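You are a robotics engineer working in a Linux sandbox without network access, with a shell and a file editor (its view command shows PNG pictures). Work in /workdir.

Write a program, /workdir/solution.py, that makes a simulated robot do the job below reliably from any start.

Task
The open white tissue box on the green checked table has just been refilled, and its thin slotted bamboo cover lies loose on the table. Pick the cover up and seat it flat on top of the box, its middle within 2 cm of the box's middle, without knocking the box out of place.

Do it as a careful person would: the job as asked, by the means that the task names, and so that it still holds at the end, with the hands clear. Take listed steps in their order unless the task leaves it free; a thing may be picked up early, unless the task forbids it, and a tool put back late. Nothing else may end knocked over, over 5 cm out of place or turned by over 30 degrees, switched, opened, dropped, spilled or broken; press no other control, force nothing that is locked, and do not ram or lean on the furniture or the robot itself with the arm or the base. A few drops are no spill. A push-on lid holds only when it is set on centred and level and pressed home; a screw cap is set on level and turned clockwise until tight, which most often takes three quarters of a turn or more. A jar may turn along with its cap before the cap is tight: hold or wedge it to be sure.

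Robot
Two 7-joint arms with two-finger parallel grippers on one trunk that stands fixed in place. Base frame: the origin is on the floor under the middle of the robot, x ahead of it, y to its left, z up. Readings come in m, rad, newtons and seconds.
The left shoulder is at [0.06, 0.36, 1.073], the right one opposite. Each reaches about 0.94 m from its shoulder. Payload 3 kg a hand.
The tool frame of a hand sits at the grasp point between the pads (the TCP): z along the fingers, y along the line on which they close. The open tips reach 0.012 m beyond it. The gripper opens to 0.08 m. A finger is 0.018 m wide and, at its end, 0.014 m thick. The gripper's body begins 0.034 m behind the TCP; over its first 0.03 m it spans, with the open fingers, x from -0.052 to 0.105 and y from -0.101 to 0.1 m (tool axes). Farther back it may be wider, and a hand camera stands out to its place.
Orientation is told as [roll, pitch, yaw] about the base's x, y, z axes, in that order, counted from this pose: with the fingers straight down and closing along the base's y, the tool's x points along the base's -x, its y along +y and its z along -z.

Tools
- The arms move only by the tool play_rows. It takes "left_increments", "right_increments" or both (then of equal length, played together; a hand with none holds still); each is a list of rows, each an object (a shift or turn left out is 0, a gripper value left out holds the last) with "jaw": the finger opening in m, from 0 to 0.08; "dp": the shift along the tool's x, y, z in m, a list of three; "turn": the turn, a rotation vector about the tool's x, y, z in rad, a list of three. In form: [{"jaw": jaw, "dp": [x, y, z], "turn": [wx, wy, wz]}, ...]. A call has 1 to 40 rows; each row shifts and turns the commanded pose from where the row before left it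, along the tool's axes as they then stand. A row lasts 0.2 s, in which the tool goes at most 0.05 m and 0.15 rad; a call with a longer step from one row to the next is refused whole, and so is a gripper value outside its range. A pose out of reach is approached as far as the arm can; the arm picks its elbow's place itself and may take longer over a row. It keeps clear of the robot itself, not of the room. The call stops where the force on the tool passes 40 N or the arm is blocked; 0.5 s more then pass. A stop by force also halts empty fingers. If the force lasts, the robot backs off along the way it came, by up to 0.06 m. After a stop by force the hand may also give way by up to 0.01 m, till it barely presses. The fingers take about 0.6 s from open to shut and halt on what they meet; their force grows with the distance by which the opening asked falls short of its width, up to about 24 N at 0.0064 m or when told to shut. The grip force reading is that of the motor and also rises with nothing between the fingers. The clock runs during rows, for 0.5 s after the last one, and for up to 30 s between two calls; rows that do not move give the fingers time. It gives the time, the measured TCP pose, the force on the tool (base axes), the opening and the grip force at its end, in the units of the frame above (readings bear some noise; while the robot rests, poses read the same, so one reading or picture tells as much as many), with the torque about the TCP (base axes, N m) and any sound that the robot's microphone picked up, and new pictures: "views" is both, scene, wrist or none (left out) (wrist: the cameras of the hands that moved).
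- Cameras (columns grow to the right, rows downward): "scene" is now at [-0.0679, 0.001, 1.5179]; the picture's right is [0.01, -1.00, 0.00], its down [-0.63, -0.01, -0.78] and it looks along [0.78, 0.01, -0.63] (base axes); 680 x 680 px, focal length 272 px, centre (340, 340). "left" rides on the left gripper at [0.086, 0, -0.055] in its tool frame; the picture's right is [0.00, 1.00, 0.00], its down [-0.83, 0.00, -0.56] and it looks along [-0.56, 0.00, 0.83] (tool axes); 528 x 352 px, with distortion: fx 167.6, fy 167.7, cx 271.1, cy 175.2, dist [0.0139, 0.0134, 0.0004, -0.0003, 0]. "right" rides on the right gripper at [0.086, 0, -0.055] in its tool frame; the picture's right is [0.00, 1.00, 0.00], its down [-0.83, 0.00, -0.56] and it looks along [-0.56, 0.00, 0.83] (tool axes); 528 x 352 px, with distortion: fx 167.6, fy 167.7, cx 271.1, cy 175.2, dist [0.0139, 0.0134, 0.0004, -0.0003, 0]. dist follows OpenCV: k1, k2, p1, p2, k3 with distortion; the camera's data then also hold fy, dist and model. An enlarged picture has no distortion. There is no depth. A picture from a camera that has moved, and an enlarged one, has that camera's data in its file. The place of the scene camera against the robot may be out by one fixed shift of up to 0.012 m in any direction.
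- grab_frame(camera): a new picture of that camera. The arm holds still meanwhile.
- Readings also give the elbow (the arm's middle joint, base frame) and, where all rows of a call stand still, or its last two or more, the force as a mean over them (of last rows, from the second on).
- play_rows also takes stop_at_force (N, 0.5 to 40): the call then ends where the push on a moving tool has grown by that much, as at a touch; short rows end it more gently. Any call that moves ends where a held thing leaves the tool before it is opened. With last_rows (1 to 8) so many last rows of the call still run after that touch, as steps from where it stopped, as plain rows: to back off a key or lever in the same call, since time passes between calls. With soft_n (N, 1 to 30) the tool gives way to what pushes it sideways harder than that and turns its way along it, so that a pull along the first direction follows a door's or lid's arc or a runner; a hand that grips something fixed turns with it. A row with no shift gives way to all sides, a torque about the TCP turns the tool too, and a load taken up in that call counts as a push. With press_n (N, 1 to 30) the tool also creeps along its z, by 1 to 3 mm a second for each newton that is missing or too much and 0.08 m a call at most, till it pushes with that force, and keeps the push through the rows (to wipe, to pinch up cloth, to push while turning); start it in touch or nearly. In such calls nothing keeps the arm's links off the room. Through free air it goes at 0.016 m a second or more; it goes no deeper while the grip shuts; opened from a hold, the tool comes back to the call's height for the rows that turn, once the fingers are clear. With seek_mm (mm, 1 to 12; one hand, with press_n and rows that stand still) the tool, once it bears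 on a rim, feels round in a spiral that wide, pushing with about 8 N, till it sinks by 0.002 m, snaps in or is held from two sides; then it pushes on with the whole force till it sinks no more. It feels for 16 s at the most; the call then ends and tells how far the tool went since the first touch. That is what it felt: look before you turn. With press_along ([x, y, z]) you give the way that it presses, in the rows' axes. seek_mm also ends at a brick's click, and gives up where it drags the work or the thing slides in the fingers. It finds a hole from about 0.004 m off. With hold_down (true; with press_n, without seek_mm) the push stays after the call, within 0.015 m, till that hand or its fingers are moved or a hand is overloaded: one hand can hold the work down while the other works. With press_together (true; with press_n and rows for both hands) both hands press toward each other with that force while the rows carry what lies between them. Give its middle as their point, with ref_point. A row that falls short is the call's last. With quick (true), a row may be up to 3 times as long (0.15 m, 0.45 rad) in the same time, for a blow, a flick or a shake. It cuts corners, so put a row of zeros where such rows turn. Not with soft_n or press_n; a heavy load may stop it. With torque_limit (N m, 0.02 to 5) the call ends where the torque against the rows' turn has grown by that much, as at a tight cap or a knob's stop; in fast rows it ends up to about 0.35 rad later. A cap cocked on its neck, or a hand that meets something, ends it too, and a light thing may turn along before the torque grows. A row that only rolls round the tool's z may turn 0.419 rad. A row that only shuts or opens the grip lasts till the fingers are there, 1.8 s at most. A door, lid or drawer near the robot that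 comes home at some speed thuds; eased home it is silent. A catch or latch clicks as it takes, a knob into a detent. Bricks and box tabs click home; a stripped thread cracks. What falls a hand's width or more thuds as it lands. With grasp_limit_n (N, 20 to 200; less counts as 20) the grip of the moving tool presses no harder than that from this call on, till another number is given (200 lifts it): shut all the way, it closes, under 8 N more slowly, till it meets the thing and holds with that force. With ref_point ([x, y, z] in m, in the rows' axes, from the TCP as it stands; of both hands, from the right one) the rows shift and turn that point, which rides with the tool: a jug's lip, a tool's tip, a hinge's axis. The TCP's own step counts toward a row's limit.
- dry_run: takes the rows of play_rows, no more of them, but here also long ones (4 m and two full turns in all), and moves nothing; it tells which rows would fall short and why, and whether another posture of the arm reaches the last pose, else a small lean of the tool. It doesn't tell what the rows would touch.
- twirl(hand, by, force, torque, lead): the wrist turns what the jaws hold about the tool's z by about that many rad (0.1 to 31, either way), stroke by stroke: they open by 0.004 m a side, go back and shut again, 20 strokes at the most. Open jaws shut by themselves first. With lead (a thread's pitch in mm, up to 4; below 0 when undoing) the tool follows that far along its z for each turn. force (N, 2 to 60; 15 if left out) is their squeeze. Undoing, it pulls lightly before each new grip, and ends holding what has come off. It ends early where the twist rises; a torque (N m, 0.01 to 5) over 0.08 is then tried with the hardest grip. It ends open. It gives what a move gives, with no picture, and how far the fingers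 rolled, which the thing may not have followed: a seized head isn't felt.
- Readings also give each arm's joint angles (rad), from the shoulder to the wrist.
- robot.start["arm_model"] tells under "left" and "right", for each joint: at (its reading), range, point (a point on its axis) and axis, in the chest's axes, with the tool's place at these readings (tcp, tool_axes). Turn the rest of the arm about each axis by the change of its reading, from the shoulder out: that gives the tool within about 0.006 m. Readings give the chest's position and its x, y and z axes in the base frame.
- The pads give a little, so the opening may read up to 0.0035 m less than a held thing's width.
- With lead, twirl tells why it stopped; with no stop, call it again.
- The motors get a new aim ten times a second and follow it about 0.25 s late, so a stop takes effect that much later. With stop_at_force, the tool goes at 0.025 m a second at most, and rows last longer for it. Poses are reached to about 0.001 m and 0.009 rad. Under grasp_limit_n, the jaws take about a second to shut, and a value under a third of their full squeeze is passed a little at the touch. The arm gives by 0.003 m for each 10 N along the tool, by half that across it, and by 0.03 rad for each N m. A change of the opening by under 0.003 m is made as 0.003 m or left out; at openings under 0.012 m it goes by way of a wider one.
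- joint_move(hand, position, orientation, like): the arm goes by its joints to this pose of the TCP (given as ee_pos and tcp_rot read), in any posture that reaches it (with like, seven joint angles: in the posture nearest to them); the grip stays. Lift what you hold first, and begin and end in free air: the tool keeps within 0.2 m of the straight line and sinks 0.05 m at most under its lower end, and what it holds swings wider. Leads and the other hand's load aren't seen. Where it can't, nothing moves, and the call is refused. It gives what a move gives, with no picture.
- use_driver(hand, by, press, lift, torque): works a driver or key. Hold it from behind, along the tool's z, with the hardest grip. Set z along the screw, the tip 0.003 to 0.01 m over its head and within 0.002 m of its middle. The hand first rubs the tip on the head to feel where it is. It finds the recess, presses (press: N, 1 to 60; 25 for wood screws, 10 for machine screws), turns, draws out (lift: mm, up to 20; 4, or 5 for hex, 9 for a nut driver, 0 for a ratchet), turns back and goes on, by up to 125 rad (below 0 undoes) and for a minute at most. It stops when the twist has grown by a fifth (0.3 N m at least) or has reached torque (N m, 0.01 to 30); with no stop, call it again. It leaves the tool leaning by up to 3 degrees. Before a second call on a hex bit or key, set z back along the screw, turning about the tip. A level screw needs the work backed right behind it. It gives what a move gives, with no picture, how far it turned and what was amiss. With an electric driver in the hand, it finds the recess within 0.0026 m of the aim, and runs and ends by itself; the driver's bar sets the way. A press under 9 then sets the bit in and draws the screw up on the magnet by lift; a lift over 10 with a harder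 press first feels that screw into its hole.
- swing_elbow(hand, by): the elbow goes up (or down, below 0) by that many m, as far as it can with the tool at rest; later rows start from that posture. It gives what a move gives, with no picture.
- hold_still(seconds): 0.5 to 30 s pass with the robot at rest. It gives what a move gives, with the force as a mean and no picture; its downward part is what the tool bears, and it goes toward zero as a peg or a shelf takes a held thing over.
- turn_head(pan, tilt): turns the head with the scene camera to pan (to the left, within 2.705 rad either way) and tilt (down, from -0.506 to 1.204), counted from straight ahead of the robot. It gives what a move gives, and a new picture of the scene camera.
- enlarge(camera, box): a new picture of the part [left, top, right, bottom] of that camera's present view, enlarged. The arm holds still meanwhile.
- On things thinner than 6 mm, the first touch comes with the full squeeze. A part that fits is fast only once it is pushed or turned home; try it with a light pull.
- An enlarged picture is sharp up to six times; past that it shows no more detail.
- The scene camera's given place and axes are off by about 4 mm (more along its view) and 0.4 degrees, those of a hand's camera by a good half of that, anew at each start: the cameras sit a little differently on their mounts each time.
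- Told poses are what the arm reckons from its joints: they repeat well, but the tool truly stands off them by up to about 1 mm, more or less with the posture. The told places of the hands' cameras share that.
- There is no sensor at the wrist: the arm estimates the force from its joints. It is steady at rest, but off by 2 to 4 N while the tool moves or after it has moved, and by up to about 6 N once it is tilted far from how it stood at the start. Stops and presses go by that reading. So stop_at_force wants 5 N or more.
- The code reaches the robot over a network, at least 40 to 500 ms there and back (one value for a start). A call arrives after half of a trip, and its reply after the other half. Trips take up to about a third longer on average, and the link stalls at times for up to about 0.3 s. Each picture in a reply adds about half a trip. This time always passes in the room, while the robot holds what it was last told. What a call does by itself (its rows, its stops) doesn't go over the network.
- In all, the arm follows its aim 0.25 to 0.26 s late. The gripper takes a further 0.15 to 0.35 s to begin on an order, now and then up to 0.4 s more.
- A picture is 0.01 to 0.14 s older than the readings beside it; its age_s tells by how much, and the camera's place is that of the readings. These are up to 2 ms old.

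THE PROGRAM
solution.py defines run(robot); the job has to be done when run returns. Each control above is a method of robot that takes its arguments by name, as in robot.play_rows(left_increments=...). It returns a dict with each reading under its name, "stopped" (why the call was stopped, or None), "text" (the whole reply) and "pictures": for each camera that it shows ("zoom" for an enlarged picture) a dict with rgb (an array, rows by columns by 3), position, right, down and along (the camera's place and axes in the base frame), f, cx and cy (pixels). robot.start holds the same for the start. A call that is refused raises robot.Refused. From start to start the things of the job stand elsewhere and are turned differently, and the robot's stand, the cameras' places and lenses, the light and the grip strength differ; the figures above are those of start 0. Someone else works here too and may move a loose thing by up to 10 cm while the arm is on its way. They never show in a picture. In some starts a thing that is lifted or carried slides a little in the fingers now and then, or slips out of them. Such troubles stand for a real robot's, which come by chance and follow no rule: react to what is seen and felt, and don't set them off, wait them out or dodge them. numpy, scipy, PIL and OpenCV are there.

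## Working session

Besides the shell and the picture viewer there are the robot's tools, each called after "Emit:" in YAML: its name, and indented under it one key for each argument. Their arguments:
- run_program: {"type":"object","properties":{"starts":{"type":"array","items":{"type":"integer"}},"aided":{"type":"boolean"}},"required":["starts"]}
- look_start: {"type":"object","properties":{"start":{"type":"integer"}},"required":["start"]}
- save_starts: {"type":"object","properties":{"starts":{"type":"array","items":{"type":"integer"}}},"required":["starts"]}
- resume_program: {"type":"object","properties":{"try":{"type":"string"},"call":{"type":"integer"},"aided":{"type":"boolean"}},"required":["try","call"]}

Start 0 reads:
time_s: 0.0
left_ee_pos: [0.5802, 0.3381, 1.0591]
left_tcp_rot: [0.0, 0.0, 0.002]
left_contact_force: [0.0, 0.0, 0.0]
left_torque: [0.0, 0.0, 0.0]
left_width: 0.08
left_grip_force: 0.1
left_joint angles: [0.047, -0.066, -0.005, 2.18, 0.0, 1.028, 0.044]
left_elbow: [0.1209, 0.3582, 1.3939]
right_ee_pos: [0.5442, -0.1018, 1.0395]
right_tcp_rot: [0.0, 0.0, 0.002]
right_contact_force: [0.0, 0.0, 0.0]
right_torque: [0.0, 0.0, 0.0]
right_width: 0.08
right_grip_force: 0.1
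right_joint angles: [0.414, 0.035, 0.077, 2.112, -0.003, 0.997, 0.49]
right_elbow: [0.1431, -0.3171, 1.386]
chest position: [0.0, 0.0001, 1.073]
chest axes: [[1.0, 0.0004, 0.0], [-0.0004, 1.0, 0.0], [0.0, 0.0, 1.0]]
head pan, tilt: [0.01, 0.675]
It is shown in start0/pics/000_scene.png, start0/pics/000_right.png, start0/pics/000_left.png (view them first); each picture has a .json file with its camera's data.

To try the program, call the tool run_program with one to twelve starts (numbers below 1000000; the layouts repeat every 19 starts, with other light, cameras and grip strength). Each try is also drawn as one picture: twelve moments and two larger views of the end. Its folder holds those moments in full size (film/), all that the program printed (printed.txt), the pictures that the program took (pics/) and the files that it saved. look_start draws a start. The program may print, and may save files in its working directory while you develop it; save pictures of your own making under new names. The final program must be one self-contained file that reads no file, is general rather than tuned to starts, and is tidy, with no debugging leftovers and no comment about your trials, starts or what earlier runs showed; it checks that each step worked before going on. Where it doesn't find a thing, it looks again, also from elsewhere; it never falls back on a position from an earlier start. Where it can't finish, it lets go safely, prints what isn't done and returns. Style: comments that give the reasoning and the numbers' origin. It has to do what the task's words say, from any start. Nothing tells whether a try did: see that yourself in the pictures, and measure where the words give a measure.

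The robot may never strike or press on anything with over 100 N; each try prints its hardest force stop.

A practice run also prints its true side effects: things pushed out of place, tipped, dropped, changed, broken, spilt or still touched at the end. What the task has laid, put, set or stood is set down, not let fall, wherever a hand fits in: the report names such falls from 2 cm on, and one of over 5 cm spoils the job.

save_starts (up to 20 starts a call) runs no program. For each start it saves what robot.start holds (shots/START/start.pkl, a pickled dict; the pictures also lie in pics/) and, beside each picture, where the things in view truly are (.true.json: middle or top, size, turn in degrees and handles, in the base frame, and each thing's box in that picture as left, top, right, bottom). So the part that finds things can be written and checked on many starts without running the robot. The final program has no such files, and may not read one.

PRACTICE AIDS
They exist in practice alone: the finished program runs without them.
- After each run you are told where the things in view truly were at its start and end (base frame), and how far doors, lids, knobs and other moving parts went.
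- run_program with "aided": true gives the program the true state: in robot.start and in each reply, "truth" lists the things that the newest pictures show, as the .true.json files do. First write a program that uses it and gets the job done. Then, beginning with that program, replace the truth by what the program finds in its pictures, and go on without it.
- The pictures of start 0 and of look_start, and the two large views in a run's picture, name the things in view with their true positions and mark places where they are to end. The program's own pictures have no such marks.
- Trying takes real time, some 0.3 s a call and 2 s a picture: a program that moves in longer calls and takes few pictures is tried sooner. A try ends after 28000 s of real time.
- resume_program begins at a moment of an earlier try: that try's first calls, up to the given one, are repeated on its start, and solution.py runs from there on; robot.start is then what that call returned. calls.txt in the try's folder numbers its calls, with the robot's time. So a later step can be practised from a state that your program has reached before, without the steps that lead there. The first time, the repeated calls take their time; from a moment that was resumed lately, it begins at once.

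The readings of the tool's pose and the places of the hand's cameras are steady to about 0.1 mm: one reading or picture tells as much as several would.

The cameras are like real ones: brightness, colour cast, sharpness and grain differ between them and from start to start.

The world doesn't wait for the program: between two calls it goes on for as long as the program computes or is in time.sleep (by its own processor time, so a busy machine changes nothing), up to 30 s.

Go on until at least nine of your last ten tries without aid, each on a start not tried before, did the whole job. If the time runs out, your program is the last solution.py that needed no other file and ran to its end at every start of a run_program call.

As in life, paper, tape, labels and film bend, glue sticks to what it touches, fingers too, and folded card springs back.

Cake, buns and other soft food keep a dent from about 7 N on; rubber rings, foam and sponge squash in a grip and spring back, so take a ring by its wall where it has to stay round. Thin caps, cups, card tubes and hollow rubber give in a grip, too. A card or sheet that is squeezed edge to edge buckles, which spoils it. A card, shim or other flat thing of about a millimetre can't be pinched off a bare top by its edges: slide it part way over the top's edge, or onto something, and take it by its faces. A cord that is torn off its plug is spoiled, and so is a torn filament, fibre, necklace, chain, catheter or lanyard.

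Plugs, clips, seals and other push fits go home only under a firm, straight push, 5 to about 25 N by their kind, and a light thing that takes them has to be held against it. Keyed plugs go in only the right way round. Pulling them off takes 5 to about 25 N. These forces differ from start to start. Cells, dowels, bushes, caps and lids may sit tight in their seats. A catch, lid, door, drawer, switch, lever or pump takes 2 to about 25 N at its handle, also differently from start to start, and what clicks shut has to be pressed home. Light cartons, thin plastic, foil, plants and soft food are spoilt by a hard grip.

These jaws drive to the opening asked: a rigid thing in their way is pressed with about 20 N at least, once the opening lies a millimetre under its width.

View /workdir/start0/pics/000_scene.png

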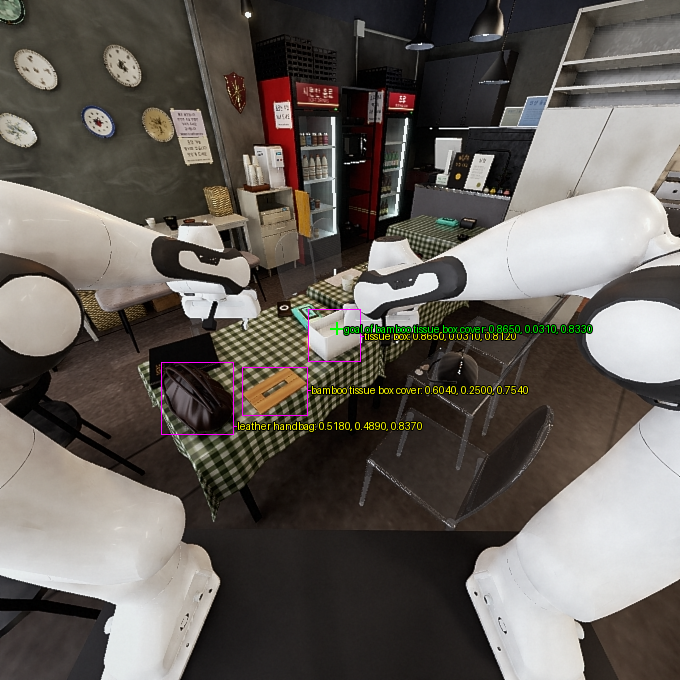

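View /workdir/start0/pics/000_right.png

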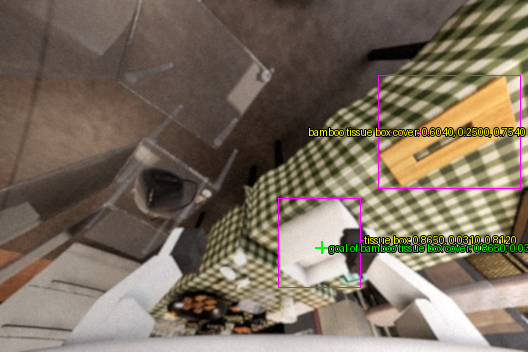

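View /workdir/start0/pics/000_left.png

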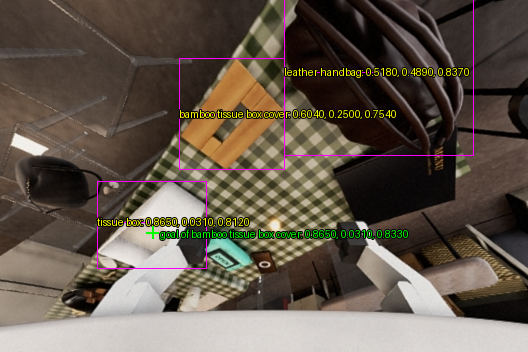

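```bash
cd /workdir; ls -laR . | head -50; cat start0/pics/*.json; nproc; python3 -V
```

```text
.:
total 16
drwxr-xr-x  4 agent agent 4096 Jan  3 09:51 .
drwxr-xr-x 22 root  root  4096 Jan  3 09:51 ..
drwxr-xr-x  2 agent agent 4096 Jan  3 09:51 pics
drwxr-xr-x  3 agent agent 4096 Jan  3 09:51 start0

./pics:
total 8
drwxr-xr-x 2 agent agent 4096 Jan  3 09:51 .
drwxr-xr-x 4 agent agent 4096 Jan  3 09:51 ..

./start0:
total 12
drwxr-xr-x 3 agent agent 4096 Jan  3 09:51 .
drwxr-xr-x 4 agent agent 4096 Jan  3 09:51 ..
drwxr-xr-x 2 agent agent 4096 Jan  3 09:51 pics

./start0/pics:
total 1272
drwxr-xr-x 2 agent agent   4096 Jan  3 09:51 .
drwxr-xr-x 3 agent agent   4096 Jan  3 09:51 ..
-rw-r--r-- 1 agent agent    273 Jan  1  1970 000_left.json
-rw-r--r-- 1 agent agent 299300 Jan  1  1970 000_left.png
-rw-r--r-- 1 agent agent    273 Jan  1  1970 000_right.json
-rw-r--r-- 1 agent agent 313518 Jan  1  1970 000_right.png
-rw-r--r-- 1 agent agent    198 Jan  1  1970 000_scene.json
-rw-r--r-- 1 agent agent 660083 Jan  1  1970 000_scene.png
{"position": [0.4937, 0.3378, 1.1127], "right": [-0.0013, 1.0, 0.0004], "down": [0.8275, 0.0008, 0.5614], "along": [0.5614, 0.0011, -0.8275], "f": 167.6, "cx": 271.1, "cy": 175.2, "fy": 167.7, "dist": [0.0139, 0.0134, 0.0004, -0.0003, 0], "model": "radial", "age_s": 0.038}{"position": [0.4581, -0.1015, 1.0938], "right": [-0.0019, 1.0, 0.0002], "down": [0.8276, 0.0015, 0.5613], "along": [0.5613, 0.0012, -0.8276], "f": 167.6, "cx": 271.1, "cy": 175.2, "fy": 167.7, "dist": [0.0139, 0.0134, 0.0004, -0.0003, 0], "model": "radial", "age_s": 0.04}{"position": [-0.0679, 0.001, 1.5179], "right": [0.0105, -0.9999, 0.0], "down": [-0.6258, -0.0066, -0.7799], "along": [0.7799, 0.0082, -0.6258], "f": 272.5, "cx": 340.0, "cy": 340.0, "age_s": 0.036}2
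Python 3.13.15
```

Emit:
save_starts:
  starts: [0,1,2,3,4,5,6,7,8,9,10,11,12,13,14,15,16,17,18]

```text
shots/0: start.pkl, pics/000_scene.true.json, pics/000_right.true.json, pics/000_left.true.json
shots/1: start.pkl, pics/000_scene.true.json, pics/000_right.true.json, pics/000_left.true.json
shots/2: start.pkl, pics/000_scene.true.json, pics/000_right.true.json, pics/000_left.true.json
shots/3: start.pkl, pics/000_scene.true.json, pics/000_right.true.json, pics/000_left.true.json
shots/4: start.pkl, pics/000_scene.true.json, pics/000_right.true.json, pics/000_left.true.json
shots/5: start.pkl, pics/000_scene.true.json, pics/000_right.true.json, pics/000_left.true.json
shots/6: start.pkl, pics/000_scene.true.json, pics/000_right.true.json, pics/000_left.true.json
shots/7: start.pkl, pics/000_scene.true.json, pics/000_right.true.json, pics/000_left.true.json
shots/8: start.pkl, pics/000_scene.true.json, pics/000_right.true.json, pics/000_left.true.json
shots/9: start.pkl, pics/000_scene.true.json, pics/000_right.true.json, pics/000_left.true.json
shots/10: start.pkl, pics/000_scene.true.json, pics/000_right.true.json, pics/000_left.true.json
shots/11: start.pkl, pics/000_scene.true.json, pics/000_right.true.json, pics/000_left.true.json
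shots/12: start.pkl, pics/000_scene.true.json, pics/000_right.true.json, pics/000_left.true.json
shots/13: start.pkl, pics/000_scene.true.json, pics/000_right.true.json, pics/000_left.true.json
shots/14: start.pkl, pics/000_scene.true.json, pics/000_right.true.json, pics/000_left.true.json
shots/15: start.pkl, pics/000_scene.true.json, pics/000_right.true.json, pics/000_left.true.json
shots/16: start.pkl, pics/000_scene.true.json, pics/000_right.true.json, pics/000_left.true.json
shots/17: start.pkl, pics/000_scene.true.json, pics/000_right.true.json, pics/000_left.true.json
shots/18: start.pkl, pics/000_scene.true.json, pics/000_right.true.json, pics/000_left.true.json
```

```bash
cd /workdir; cat shots/0/pics/000_scene.true.json; echo; cat shots/0/pics/000_left.true.json; echo; python3 -c "
import pickle,pprint
s=pickle.load(open('shots/0/start.pkl','rb'))
for k,v in s.items():
    if k=='pictures':
        for c,p in v.items(): print(c,{a:(b if a!='rgb' else b.shape) for a,b in p.items()})
    else: print(k,v)
"; pip list 2>/dev/null
```

```text
{"time_s": 0.0, "things": [{"name": "bamboo tissue box cover", "centre": [0.604, 0.25, 0.754], "size": [0.2, 0.125, 0.008], "yaw": -45.0, "tilt": 0, "foot_top_z": [0.75, 0.758], "box": [242, 367, 307, 415]}, {"name": "tissue box", "centre": [0.865, 0.031, 0.812], "size": [0.2, 0.125, 0.125], "yaw": -50.0, "tilt": 0, "foot_top_z": [0.75, 0.875], "box": [308, 309, 360, 361]}, {"name": "leather handbag", "centre": [0.518, 0.489, 0.837], "size": [0.288, 0.169, 0.175], "yaw": 52.0, "tilt": 0, "foot_top_z": [0.75, 0.925], "box": [161, 362, 233, 434]}]}
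{"time_s": 0.0, "things": [{"name": "bamboo tissue box cover", "centre": [0.604, 0.25, 0.754], "size": [0.2, 0.125, 0.008], "yaw": -45.0, "tilt": 0, "foot_top_z": [0.75, 0.758], "box": [179, 58, 284, 169]}, {"name": "tissue box", "centre": [0.865, 0.031, 0.812], "size": [0.2, 0.125, 0.125], "yaw": -50.0, "tilt": 0, "foot_top_z": [0.75, 0.875], "box": [97, 181, 206, 268]}, {"name": "leather handbag", "centre": [0.518, 0.489, 0.837], "size": [0.288, 0.169, 0.175], "yaw": 52.0, "tilt": 0, "foot_top_z": [0.75, 0.925], "box": [284, -14, 473, 155]}]}
stopped None
text time_s: 0.0
left_ee_pos: [0.5802, 0.3381, 1.0591]
left_tcp_rot: [0.0, 0.0, 0.002]
left_contact_force: [0.0, 0.0, 0.0]
left_torque: [0.0, 0.0, 0.0]
left_width: 0.08
left_grip_force: 0.1
left_joint angles: [0.047, -0.066, -0.005, 2.18, 0.0, 1.028, 0.044]
left_elbow: [0.1209, 0.3582, 1.3939]
right_ee_pos: [0.5442, -0.1018, 1.0395]
right_tcp_rot: [0.0, 0.0, 0.002]
right_contact_force: [0.0, 0.0, 0.0]
right_torque: [0.0, 0.0, 0.0]
right_width: 0.08
right_grip_force: 0.1
right_joint angles: [0.414, 0.035, 0.077, 2.112, -0.003, 0.997, 0.49]
right_elbow: [0.1431, -0.3171, 1.386]
chest position: [0.0, 0.0001, 1.073]
chest axes: [[1.0, 0.0004, 0.0], [-0.0004, 1.0, 0.0], [0.0, 0.0, 1.0]]
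head pan, tilt: [0.01, 0.675]
time_s 0.0
left_ee_pos [0.5802, 0.3381, 1.0591]
left_tcp_rot [0.0, 0.0, 0.002]
left_contact_force [0.0, 0.0, 0.0]
left_torque [0.0, 0.0, 0.0]
left_width 0.08
left_grip_force 0.1
left_joint angles [0.047, -0.066, -0.005, 2.18, 0.0, 1.028, 0.044]
left_elbow [0.1209, 0.3582, 1.3939]
right_ee_pos [0.5442, -0.1018, 1.0395]
right_tcp_rot [0.0, 0.0, 0.002]
right_contact_force [0.0, 0.0, 0.0]
right_torque [0.0, 0.0, 0.0]
right_width 0.08
right_grip_force 0.1
right_joint angles [0.414, 0.035, 0.077, 2.112, -0.003, 0.997, 0.49]
right_elbow [0.1431, -0.3171, 1.386]
chest position [0.0, 0.0001, 1.073]
chest axes [[1.0, 0.0004, 0.0], [-0.0004, 1.0, 0.0], [0.0, 0.0, 1.0]]
head pan, tilt [0.01, 0.675]
scene {'position': array([-6.7900e-02,  1.0000e-03,  1.5179e+00]), 'right': array([ 0.0105, -0.9999,  0.    ]), 'down': array([-0.6258, -0.0066, -0.7799]), 'along': array([ 0.7799,  0.0082, -0.6258]), 'f': 272.5, 'cx': 340.0, 'cy': 340.0, 'age_s': 0.036, 'rgb': (680, 680, 3)}
right {'position': array([ 0.4581, -0.1015,  1.0938]), 'right': array([-1.9e-03,  1.0e+00,  2.0e-04]), 'down': array([0.8276, 0.0015, 0.5613]), 'along': array([ 0.5613,  0.0012, -0.8276]), 'f': 167.6, 'cx': 271.1, 'cy': 175.2, 'fy': 167.7, 'dist': array([ 0.0139,  0.0134,  0.0004, -0.0003,  0.    ]), 'model': 'radial', 'age_s': 0.04, 'rgb': (352, 528, 3)}
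left {'position': array([0.4937, 0.3378, 1.1127]), 'right': array([-1.3e-03,  1.0e+00,  4.0e-04]), 'down': array([8.275e-01, 8.000e-04, 5.614e-01]), 'along': array([ 0.5614,  0.0011, -0.8275]), 'f': 167.6, 'cx': 271.1, 'cy': 175.2, 'fy': 167.7, 'dist': array([ 0.0139,  0.0134,  0.0004, -0.0003,  0.    ]), 'model': 'radial', 'age_s': 0.038, 'rgb': (352, 528, 3)}
arm_model {'left': {'at': [0.04747, -0.06685, -0.00506, 2.18044, -0.00052, 1.028, 0.04346], 'range': [[-2.86234, 2.86234], [-1.72788, 1.72788], [-2.86234, 2.86234], [0.10472, 3.03687], [-2.86234, 2.86234], [-0.57596, 3.12414], [-3.64774, 2.07694]], 'point': [[0.06, 0.36, 0.0], [0.06, 0.36, 0.0], [0.0389, 0.361, 0.3153], [0.1211, 0.3575, 0.3208], [0.4922, 0.3417, 0.1931], [0.4922, 0.3417, 0.1931], [0.5802, 0.338, 0.0861]], 'axis': [[0.0, 0.0, -1.0], [0.0475, 0.9989, 0.0], [0.0668, -0.0032, -0.9978], [0.0424, 0.9991, -0.0003], [-0.8555, 0.0365, 0.5165], [0.0426, 0.9991, 0.0], [0.0, 0.0, 1.0]], 'slides': [False, False, False, False, False, False, False], 'tcp': [0.5802, 0.338, -0.0139], 'tool_axes': [[-1.0, -0.0008, 0.0], [-0.0008, 1.0, 0.0], [0.0, 0.0, -1.0]]}, 'right': {'at': [0.41434, 0.03473, 0.0761, 2.11098, -0.00367, 0.99588, 0.49079], 'range': [[-2.86234, 2.86234], [-1.72788, 1.72788], [-2.86234, 2.86234], [0.10472, 3.03687], [-2.86234, 2.86234], [-0.57596, 3.12414], [-3.64774, 2.07694]], 'point': [[0.06, -0.36, 0.0], [0.06, -0.36, 0.0], [0.07, -0.3556, 0.3158], [0.1428, -0.3168, 0.313], [0.4665, -0.1436, 0.1734], [0.4665, -0.1436, 0.1734], [0.5441, -0.102, 0.0664]], 'axis': [[0.0, 0.0, 1.0], [-0.4025, 0.9154, 0.0], [0.0318, 0.014, 0.9994], [-0.4709, 0.8822, 0.0026], [0.7398, 0.3964, -0.5437], [-0.4726, 0.8813, -0.0004], [0.0002, -0.0003, -1.0]], 'slides': [False, False, False, False, False, False, False], 'tcp':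 [0.5441, -0.102, -0.0336], 'tool_axes': [[-1.0, -0.0014, -0.0002], [-0.0014, 1.0, -0.0003], [0.0002, -0.0003, -1.0]]}}
```

```bash
cd /workdir; python3 -c "
import json,pickle
for i in range(19):
    s=pickle.load(open(f'shots/{i}/start.pkl','rb'))
    print(i, s['left_ee_pos'],s['right_ee_pos'], s['pictures']['scene']['position'],s['pictures']['scene']['along'])
    seen={}
    for c in ['scene','left','right']:
        t=json.load(open(f'shots/{i}/pics/000_{c}.true.json'))
        t=t if isinstance(t,list) else t.get('things',t)
        for o in t:
            seen.setdefault(o['name'],[o,[]])[1].append(c)
    for n,(o,c) in seen.items(): print('   ',{k:v for k,v in o.items() if k!='box'},c)
"
```

```text
0 [0.5802, 0.3381, 1.0591] [0.5442, -0.1018, 1.0395] [-6.7900e-02  1.0000e-03  1.5179e+00] [ 0.7799  0.0082 -0.6258]
    {'name': 'bamboo tissue box cover', 'centre': [0.604, 0.25, 0.754], 'size': [0.2, 0.125, 0.008], 'yaw': -45.0, 'tilt': 0, 'foot_top_z': [0.75, 0.758]} ['scene', 'left', 'right']
    {'name': 'tissue box', 'centre': [0.865, 0.031, 0.812], 'size': [0.2, 0.125, 0.125], 'yaw': -50.0, 'tilt': 0, 'foot_top_z': [0.75, 0.875]} ['scene', 'left', 'right']
    {'name': 'leather handbag', 'centre': [0.518, 0.489, 0.837], 'size': [0.288, 0.169, 0.175], 'yaw': 52.0, 'tilt': 0, 'foot_top_z': [0.75, 0.925]} ['scene', 'left', 'right']
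1 [0.5091, 0.423, 1.015] [0.5551, -0.135, 1.1055] [-0.0772  0.02    1.5051] [ 0.6692  0.1546 -0.7268]
    {'name': 'bamboo tissue box cover', 'centre': [0.701, 0.296, 0.754], 'size': [0.2, 0.125, 0.008], 'yaw': -45.0, 'tilt': 0, 'foot_top_z': [0.75, 0.758]} ['scene', 'left', 'right']
    {'name': 'tissue box', 'centre': [0.877, 0.034, 0.812], 'size': [0.2, 0.125, 0.125], 'yaw': 40.0, 'tilt': 0, 'foot_top_z': [0.75, 0.875]} ['scene', 'left', 'right']
    {'name': 'leather handbag', 'centre': [0.554, 0.454, 0.837], 'size': [0.288, 0.169, 0.175], 'yaw': 52.0, 'tilt': 0, 'foot_top_z': [0.75, 0.925]} ['scene', 'left', 'right']
    {'name': 'menu cover', 'centre': [0.802, 0.624, 0.774], 'handles': [[0.899, 0.68, 0.774]], 'moves': 'turns', 'axis': [0.5, -0.87, 0.0], 'pivot': [0.702, 0.566, 0.774], 'now': -0.0, 'shut_open': [0.0, 175.0]} ['scene', 'left', 'right']
    {'name': 'menu book', 'centre': [0.798, 0.622, 0.762], 'size': [0.244, 0.233, 0.024], 'yaw': -60.0, 'tilt': 0, 'foot_top_z': [0.75, 0.774]} ['scene', 'left', 'right']
2 [0.4794, 0.2882, 1.0824] [0.5925, -0.1289, 1.0819] [-0.0781  0.0203  1.5039] [ 0.6585  0.1551 -0.7364]
    {'name': 'bamboo tissue box cover', 'centre': [0.646, 0.255, 0.754], 'size': [0.2, 0.125, 0.008], 'yaw': -45.0, 'tilt': 0, 'foot_top_z': [0.75, 0.758]} ['scene', 'left', 'right']
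    {'name': 'tissue box', 'centre': [0.923, -0.079, 0.812], 'size': [0.2, 0.125, 0.125], 'yaw': -49.0, 'tilt': 0, 'foot_top_z': [0.75, 0.875]} ['scene', 'left', 'right']
    {'name': 'leather handbag', 'centre': [0.518, 0.489, 0.837], 'size': [0.288, 0.169, 0.175], 'yaw': 52.0, 'tilt': 0, 'foot_top_z': [0.75, 0.925]} ['scene', 'left', 'right']
3 [0.4845, 0.3855, 1.0417] [0.4062, -0.0573, 1.0945] [-0.0711  0.0174  1.5144] [ 0.7438  0.1393 -0.6537]
    {'name': 'bamboo tissue box cover', 'centre': [0.633, 0.285, 0.754], 'size': [0.2, 0.125, 0.008], 'yaw': -45.0, 'tilt': 0, 'foot_top_z': [0.75, 0.758]} ['scene', 'left', 'right']
    {'name': 'tissue box', 'centre': [0.846, 0.025, 0.812], 'size': [0.2, 0.125, 0.125], 'yaw': -45.0, 'tilt': 0, 'foot_top_z': [0.75, 0.875]} ['scene', 'left', 'right']
    {'name': 'leather handbag', 'centre': [0.483, 0.524, 0.837], 'size': [0.288, 0.169, 0.175], 'yaw': 52.0, 'tilt': 0, 'foot_top_z': [0.75, 0.925]} ['scene', 'left', 'right']
4 [0.5313, 0.423, 1.0546] [0.5196, -0.0916, 1.0615] [-0.0785  0.0295  1.5073] [ 0.6658  0.2297 -0.7099]
    {'name': 'bamboo tissue box cover', 'centre': [0.838, 0.226, 0.754], 'size': [0.2, 0.125, 0.008], 'yaw': -45.0, 'tilt': 0, 'foot_top_z': [0.75, 0.758]} ['scene', 'left', 'right']
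    {'name': 'tissue box', 'centre': [0.724, 0.122, 0.812], 'size': [0.2, 0.125, 0.125], 'yaw': -36.0, 'tilt': 0, 'foot_top_z': [0.75, 0.875]} ['scene', 'left', 'right']
    {'name': 'leather handbag', 'centre': [0.518, 0.489, 0.837], 'size': [0.288, 0.169, 0.175], 'yaw': 52.0, 'tilt': 0, 'foot_top_z': [0.75, 0.925]} ['scene', 'left', 'right']
    {'name': 'menu cover', 'centre': [0.766, 0.659, 0.774], 'handles': [[0.864, 0.716, 0.774]], 'moves': 'turns', 'axis': [0.5, -0.87, 0.0], 'pivot': [0.666, 0.602, 0.774], 'now': -0.0, 'shut_open': [0.0, 175.0]} ['scene', 'left', 'right']
    {'name': 'menu book', 'centre': [0.762, 0.657, 0.762], 'size': [0.244, 0.233, 0.024], 'yaw': -60.0, 'tilt': 0, 'foot_top_z': [0.75, 0.774]} ['scene', 'left', 'right']
5 [0.46, 0.278, 1.0623] [0.6535, -0.1678, 1.0117] [-0.0687  0.0128  1.518 ] [ 0.7737  0.1037 -0.625 ]
    {'name': 'bamboo tissue box cover', 'centre': [0.675, 0.298, 0.754], 'size': [0.2, 0.125, 0.008], 'yaw': -45.0, 'tilt': 0, 'foot_top_z': [0.75, 0.758]} ['scene', 'left', 'right']
    {'name': 'tissue box', 'centre': [0.774, 0.059, 0.812], 'size': [0.2, 0.125, 0.125], 'yaw': 127.0, 'tilt': 0, 'foot_top_z': [0.75, 0.875]} ['scene', 'left', 'right']
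    {'name': 'leather handbag', 'centre': [0.483, 0.524, 0.837], 'size': [0.288, 0.169, 0.175], 'yaw': 52.0, 'tilt': 0, 'foot_top_z': [0.75, 0.925]} ['scene', 'left', 'right']
6 [0.474, 0.376, 1.0789] [0.5034, -0.1282, 1.0299] [-0.081   0.0126  1.4981] [ 0.6179  0.0948 -0.7805]
    {'name': 'bamboo tissue box cover', 'centre': [0.654, 0.298, 0.754], 'size': [0.2, 0.125, 0.008], 'yaw': -45.0, 'tilt': 0, 'foot_top_z': [0.75, 0.758]} ['scene', 'left', 'right']
    {'name': 'tissue box', 'centre': [0.85, 0.074, 0.812], 'size': [0.2, 0.125, 0.125], 'yaw': 41.0, 'tilt': 0, 'foot_top_z': [0.75, 0.875]} ['scene', 'left', 'right']
    {'name': 'leather handbag', 'centre': [0.518, 0.489, 0.837], 'size': [0.288, 0.169, 0.175], 'yaw': 52.0, 'tilt': 0, 'foot_top_z': [0.75, 0.925]} ['scene', 'left', 'right']
7 [0.4553, 0.3591, 1.0711] [0.4803, -0.0687, 1.0176] [-0.0728 -0.0047  1.5089] [ 0.7153 -0.0363 -0.6979]
    {'name': 'bamboo tissue box cover', 'centre': [0.846, 0.212, 0.754], 'size': [0.2, 0.125, 0.008], 'yaw': -45.0, 'tilt': 0, 'foot_top_z': [0.75, 0.758]} ['scene', 'left', 'right']
    {'name': 'tissue box', 'centre': [0.747, 0.089, 0.812], 'size': [0.2, 0.125, 0.125], 'yaw': 144.0, 'tilt': 0, 'foot_top_z': [0.75, 0.875]} ['scene', 'left', 'right']
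    {'name': 'leather handbag', 'centre': [0.483, 0.525, 0.837], 'size': [0.288, 0.169, 0.175], 'yaw': 52.0, 'tilt': 0, 'foot_top_z': [0.75, 0.925]} ['scene', 'left', 'right']
8 [0.4411, 0.2694, 1.0876] [0.5409, -0.1084, 1.0405] [-0.0795  0.027   1.5046] [ 0.6498  0.2077 -0.7312]
    {'name': 'bamboo tissue box cover', 'centre': [0.691, 0.271, 0.754], 'size': [0.2, 0.125, 0.008], 'yaw': -45.0, 'tilt': 0, 'foot_top_z': [0.75, 0.758]} ['scene', 'left', 'right']
    {'name': 'tissue box', 'centre': [0.801, 0.024, 0.812], 'size': [0.2, 0.125, 0.125], 'yaw': -45.0, 'tilt': 0, 'foot_top_z': [0.75, 0.875]} ['scene', 'left', 'right']
    {'name': 'leather handbag', 'centre': [0.483, 0.525, 0.837], 'size': [0.288, 0.169, 0.175], 'yaw': 52.0, 'tilt': 0, 'foot_top_z': [0.75, 0.925]} ['scene', 'left', 'right']
9 [0.4768, 0.2785, 1.0104] [0.59, -0.181, 1.1091] [-0.0718  0.0263  1.5174] [ 0.7466  0.2141 -0.6299]
    {'name': 'bamboo tissue box cover', 'centre': [0.754, 0.293, 0.754], 'size': [0.2, 0.125, 0.008], 'yaw': -45.0, 'tilt': 0, 'foot_top_z': [0.75, 0.758]} ['scene', 'left', 'right']
    {'name': 'tissue box', 'centre': [0.844, 0.005, 0.812], 'size': [0.2, 0.125, 0.125], 'yaw': -43.0, 'tilt': 0, 'foot_top_z': [0.75, 0.875]} ['scene', 'left', 'right']
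    {'name': 'leather handbag', 'centre': [0.518, 0.489, 0.837], 'size': [0.288, 0.169, 0.175], 'yaw': 52.0, 'tilt': 0, 'foot_top_z': [0.75, 0.925]} ['scene', 'left', 'right']
10 [0.4838, 0.4566, 1.0272] [0.6637, -0.0407, 1.062] [-0.0769  0.0302  1.5102] [ 0.6861  0.2377 -0.6876]
    {'name': 'bamboo tissue box cover', 'centre': [0.821, 0.309, 0.754], 'size': [0.2, 0.125, 0.008], 'yaw': -45.0, 'tilt': 0, 'foot_top_z': [0.75, 0.758]} ['scene', 'left', 'right']
    {'name': 'tissue box', 'centre': [0.728, 0.138, 0.812], 'size': [0.2, 0.125, 0.125], 'yaw': -22.0, 'tilt': 0, 'foot_top_z': [0.75, 0.875]} ['scene', 'left', 'right']
    {'name': 'leather handbag', 'centre': [0.483, 0.524, 0.837], 'size': [0.288, 0.169, 0.175], 'yaw': 52.0, 'tilt': 0, 'foot_top_z': [0.75, 0.925]} ['scene', 'left', 'right']
    {'name': 'menu cover', 'centre': [0.731, 0.694, 0.774], 'handles': [[0.829, 0.751, 0.774]], 'moves': 'turns', 'axis': [0.5, -0.87, 0.0], 'pivot': [0.631, 0.637, 0.774], 'now': -0.0, 'shut_open': [0.0, 175.0]} ['scene', 'left', 'right']
    {'name': 'menu book', 'centre': [0.727, 0.692, 0.762], 'size': [0.244, 0.233, 0.024], 'yaw': -60.0, 'tilt': 0, 'foot_top_z': [0.75, 0.774]} ['scene', 'left', 'right']
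11 [0.613, 0.2878, 1.0919] [0.6189, -0.1239, 1.09] [-0.0694  0.0123  1.5164] [ 0.7635  0.1002 -0.638 ]
    {'name': 'bamboo tissue box cover', 'centre': [0.894, 0.201, 0.754], 'size': [0.2, 0.125, 0.008], 'yaw': -45.0, 'tilt': 0, 'foot_top_z': [0.75, 0.758]} ['scene', 'left', 'right']
    {'name': 'tissue box', 'centre': [0.839, -0.01, 0.812], 'size': [0.2, 0.125, 0.125], 'yaw': -45.0, 'tilt': 0, 'foot_top_z': [0.75, 0.875]} ['scene', 'left', 'right']
    {'name': 'leather handbag', 'centre': [0.518, 0.489, 0.837], 'size': [0.288, 0.169, 0.175], 'yaw': 52.0, 'tilt': 0, 'foot_top_z': [0.75, 0.925]} ['scene', 'left', 'right']
12 [0.5614, 0.3061, 1.1082] [0.517, -0.1842, 1.0141] [-0.0804  0.0319  1.5057] [ 0.646   0.2468 -0.7223]
    {'name': 'bamboo tissue box cover', 'centre': [0.681, 0.162, 0.754], 'size': [0.2, 0.125, 0.008], 'yaw': -45.0, 'tilt': 0, 'foot_top_z': [0.75, 0.758]} ['scene', 'left', 'right']
    {'name': 'tissue box', 'centre': [0.886, 0.066, 0.812], 'size': [0.2, 0.125, 0.125], 'yaw': 51.0, 'tilt': 0, 'foot_top_z': [0.75, 0.875]} ['scene', 'left', 'right']
    {'name': 'leather handbag', 'centre': [0.554, 0.454, 0.837], 'size': [0.288, 0.169, 0.175], 'yaw': 52.0, 'tilt': 0, 'foot_top_z': [0.75, 0.925]} ['scene', 'left', 'right']
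13 [0.5509, 0.3206, 1.0143] [0.5272, -0.0908, 1.0728] [-0.0772  0.032   1.511 ] [ 0.6869  0.2529 -0.6814]
    {'name': 'bamboo tissue box cover', 'centre': [0.639, 0.268, 0.754], 'size': [0.2, 0.125, 0.008], 'yaw': -45.0, 'tilt': 0, 'foot_top_z': [0.75, 0.758]} ['scene', 'left', 'right']
    {'name': 'tissue box', 'centre': [0.853, 0.066, 0.812], 'size': [0.2, 0.125, 0.125], 'yaw': 123.0, 'tilt': 0, 'foot_top_z': [0.75, 0.875]} ['scene', 'left', 'right']
    {'name': 'leather handbag', 'centre': [0.554, 0.524, 0.837], 'size': [0.288, 0.169, 0.175], 'yaw': 52.0, 'tilt': 0, 'foot_top_z': [0.75, 0.925]} ['scene', 'left', 'right']
14 [0.5226, 0.3695, 1.0116] [0.5565, -0.1247, 1.0627] [-0.0724  0.0043  1.5095] [ 0.7201  0.0342 -0.6931]
    {'name': 'bamboo tissue box cover', 'centre': [0.766, 0.291, 0.754], 'size': [0.2, 0.125, 0.008], 'yaw': -45.0, 'tilt': 0, 'foot_top_z': [0.75, 0.758]} ['scene', 'left', 'right']
    {'name': 'tissue box', 'centre': [0.88, -0.007, 0.812], 'size': [0.2, 0.125, 0.125], 'yaw': 5.0, 'tilt': 0, 'foot_top_z': [0.75, 0.875]} ['scene', 'left', 'right']
    {'name': 'leather handbag', 'centre': [0.483, 0.525, 0.837], 'size': [0.288, 0.169, 0.175], 'yaw': 52.0, 'tilt': 0, 'foot_top_z': [0.75, 0.925]} ['scene', 'left', 'right']
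15 [0.426, 0.3252, 1.0182] [0.4796, -0.0758, 1.0231] [-0.067   0.0116  1.5212] [ 0.7953  0.0963 -0.5986]
    {'name': 'bamboo tissue box cover', 'centre': [0.564, 0.297, 0.754], 'size': [0.2, 0.125, 0.008], 'yaw': -45.0, 'tilt': 0, 'foot_top_z': [0.75, 0.758]} ['scene', 'left', 'right']
    {'name': 'tissue box', 'centre': [0.762, 0.1, 0.812], 'size': [0.2, 0.125, 0.125], 'yaw': -54.0, 'tilt': 0, 'foot_top_z': [0.75, 0.875]} ['scene', 'left', 'right']
    {'name': 'leather handbag', 'centre': [0.483, 0.525, 0.837], 'size': [0.288, 0.169, 0.175], 'yaw': 52.0, 'tilt': 0, 'foot_top_z': [0.75, 0.925]} ['scene', 'left', 'right']
16 [0.4788, 0.2982, 1.037] [0.4085, -0.0396, 1.0882] [-0.0746  0.0313  1.5149] [ 0.7171  0.2512 -0.6501]
    {'name': 'bamboo tissue box cover', 'centre': [0.697, 0.27, 0.754], 'size': [0.2, 0.125, 0.008], 'yaw': -45.0, 'tilt': 0, 'foot_top_z': [0.75, 0.758]} ['scene', 'left', 'right']
    {'name': 'tissue box', 'centre': [0.878, 0.094, 0.812], 'size': [0.2, 0.125, 0.125], 'yaw': 36.0, 'tilt': 0, 'foot_top_z': [0.75, 0.875]} ['scene', 'left', 'right']
    {'name': 'leather handbag', 'centre': [0.554, 0.454, 0.837], 'size': [0.288, 0.169, 0.175], 'yaw': 52.0, 'tilt': 0, 'foot_top_z': [0.75, 0.925]} ['scene', 'left', 'right']
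17 [0.4996, 0.3454, 1.0318] [0.6136, -0.1237, 1.0995] [-0.0704  0.014   1.5146] [ 0.7496  0.1123 -0.6523]
    {'name': 'bamboo tissue box cover', 'centre': [0.646, 0.168, 0.754], 'size': [0.2, 0.125, 0.008], 'yaw': -45.0, 'tilt': 0, 'foot_top_z': [0.75, 0.758]} ['scene', 'left', 'right']
    {'name': 'tissue box', 'centre': [0.868, 0.001, 0.812], 'size': [0.2, 0.125, 0.125], 'yaw': 145.0, 'tilt': 0, 'foot_top_z': [0.75, 0.875]} ['scene', 'left', 'right']
    {'name': 'leather handbag', 'centre': [0.518, 0.489, 0.837], 'size': [0.288, 0.169, 0.175], 'yaw': 52.0, 'tilt': 0, 'foot_top_z': [0.75, 0.925]} ['scene', 'left', 'right']
18 [0.5827, 0.3785, 1.1159] [0.6362, -0.2218, 1.0499] [-0.0701  0.0238  1.5194] [ 0.7654  0.194  -0.6136]
    {'name': 'bamboo tissue box cover', 'centre': [0.714, 0.19, 0.754], 'size': [0.2, 0.125, 0.008], 'yaw': -45.0, 'tilt': 0, 'foot_top_z': [0.75, 0.758]} ['scene', 'left', 'right']
    {'name': 'tissue box', 'centre': [0.868, -0.051, 0.812], 'size': [0.2, 0.125, 0.125], 'yaw': -45.0, 'tilt': 0, 'foot_top_z': [0.75, 0.875]} ['scene', 'left', 'right']
    {'name': 'leather handbag', 'centre': [0.554, 0.454, 0.837], 'size': [0.288, 0.169, 0.175], 'yaw': 52.0, 'tilt': 0, 'foot_top_z': [0.75, 0.925]} ['scene', 'left', 'right']
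```

```bash
cd /workdir; mkdir -p my; python3 -c "
import pickle,cv2,numpy as np
ims=[];L=[]
for i in range(19):
    s=pickle.load(open(f'shots/{i}/start.pkl','rb'))
    im=s['pictures']['scene']['rgb'][230:480,150:480]
    im=cv2.resize(im,None,fx=1.5,fy=1.5,interpolation=cv2.INTER_CUBIC)
    cv2.putText(im,str(i),(5,25),0,0.8,(255,255,0),2)
    ims.append(im)
    l=s['pictures']['left']['rgb'].copy(); cv2.putText(l,str(i),(5,25),0,0.8,(255,255,0),2); L.append(l)
ims.append(np.zeros_like(ims[0]));L.append(np.zeros_like(L[0]))
g=np.vstack([np.hstack(ims[r*4:r*4+4]) for r in range(5)])
cv2.imwrite('my/scenes.png',g[...,::-1])
g=np.vstack([np.hstack(L[r*4:r*4+4]) for r in range(5)])
cv2.imwrite('my/lefts.png',g[...,::-1])
"
```

```text
(no output)
```

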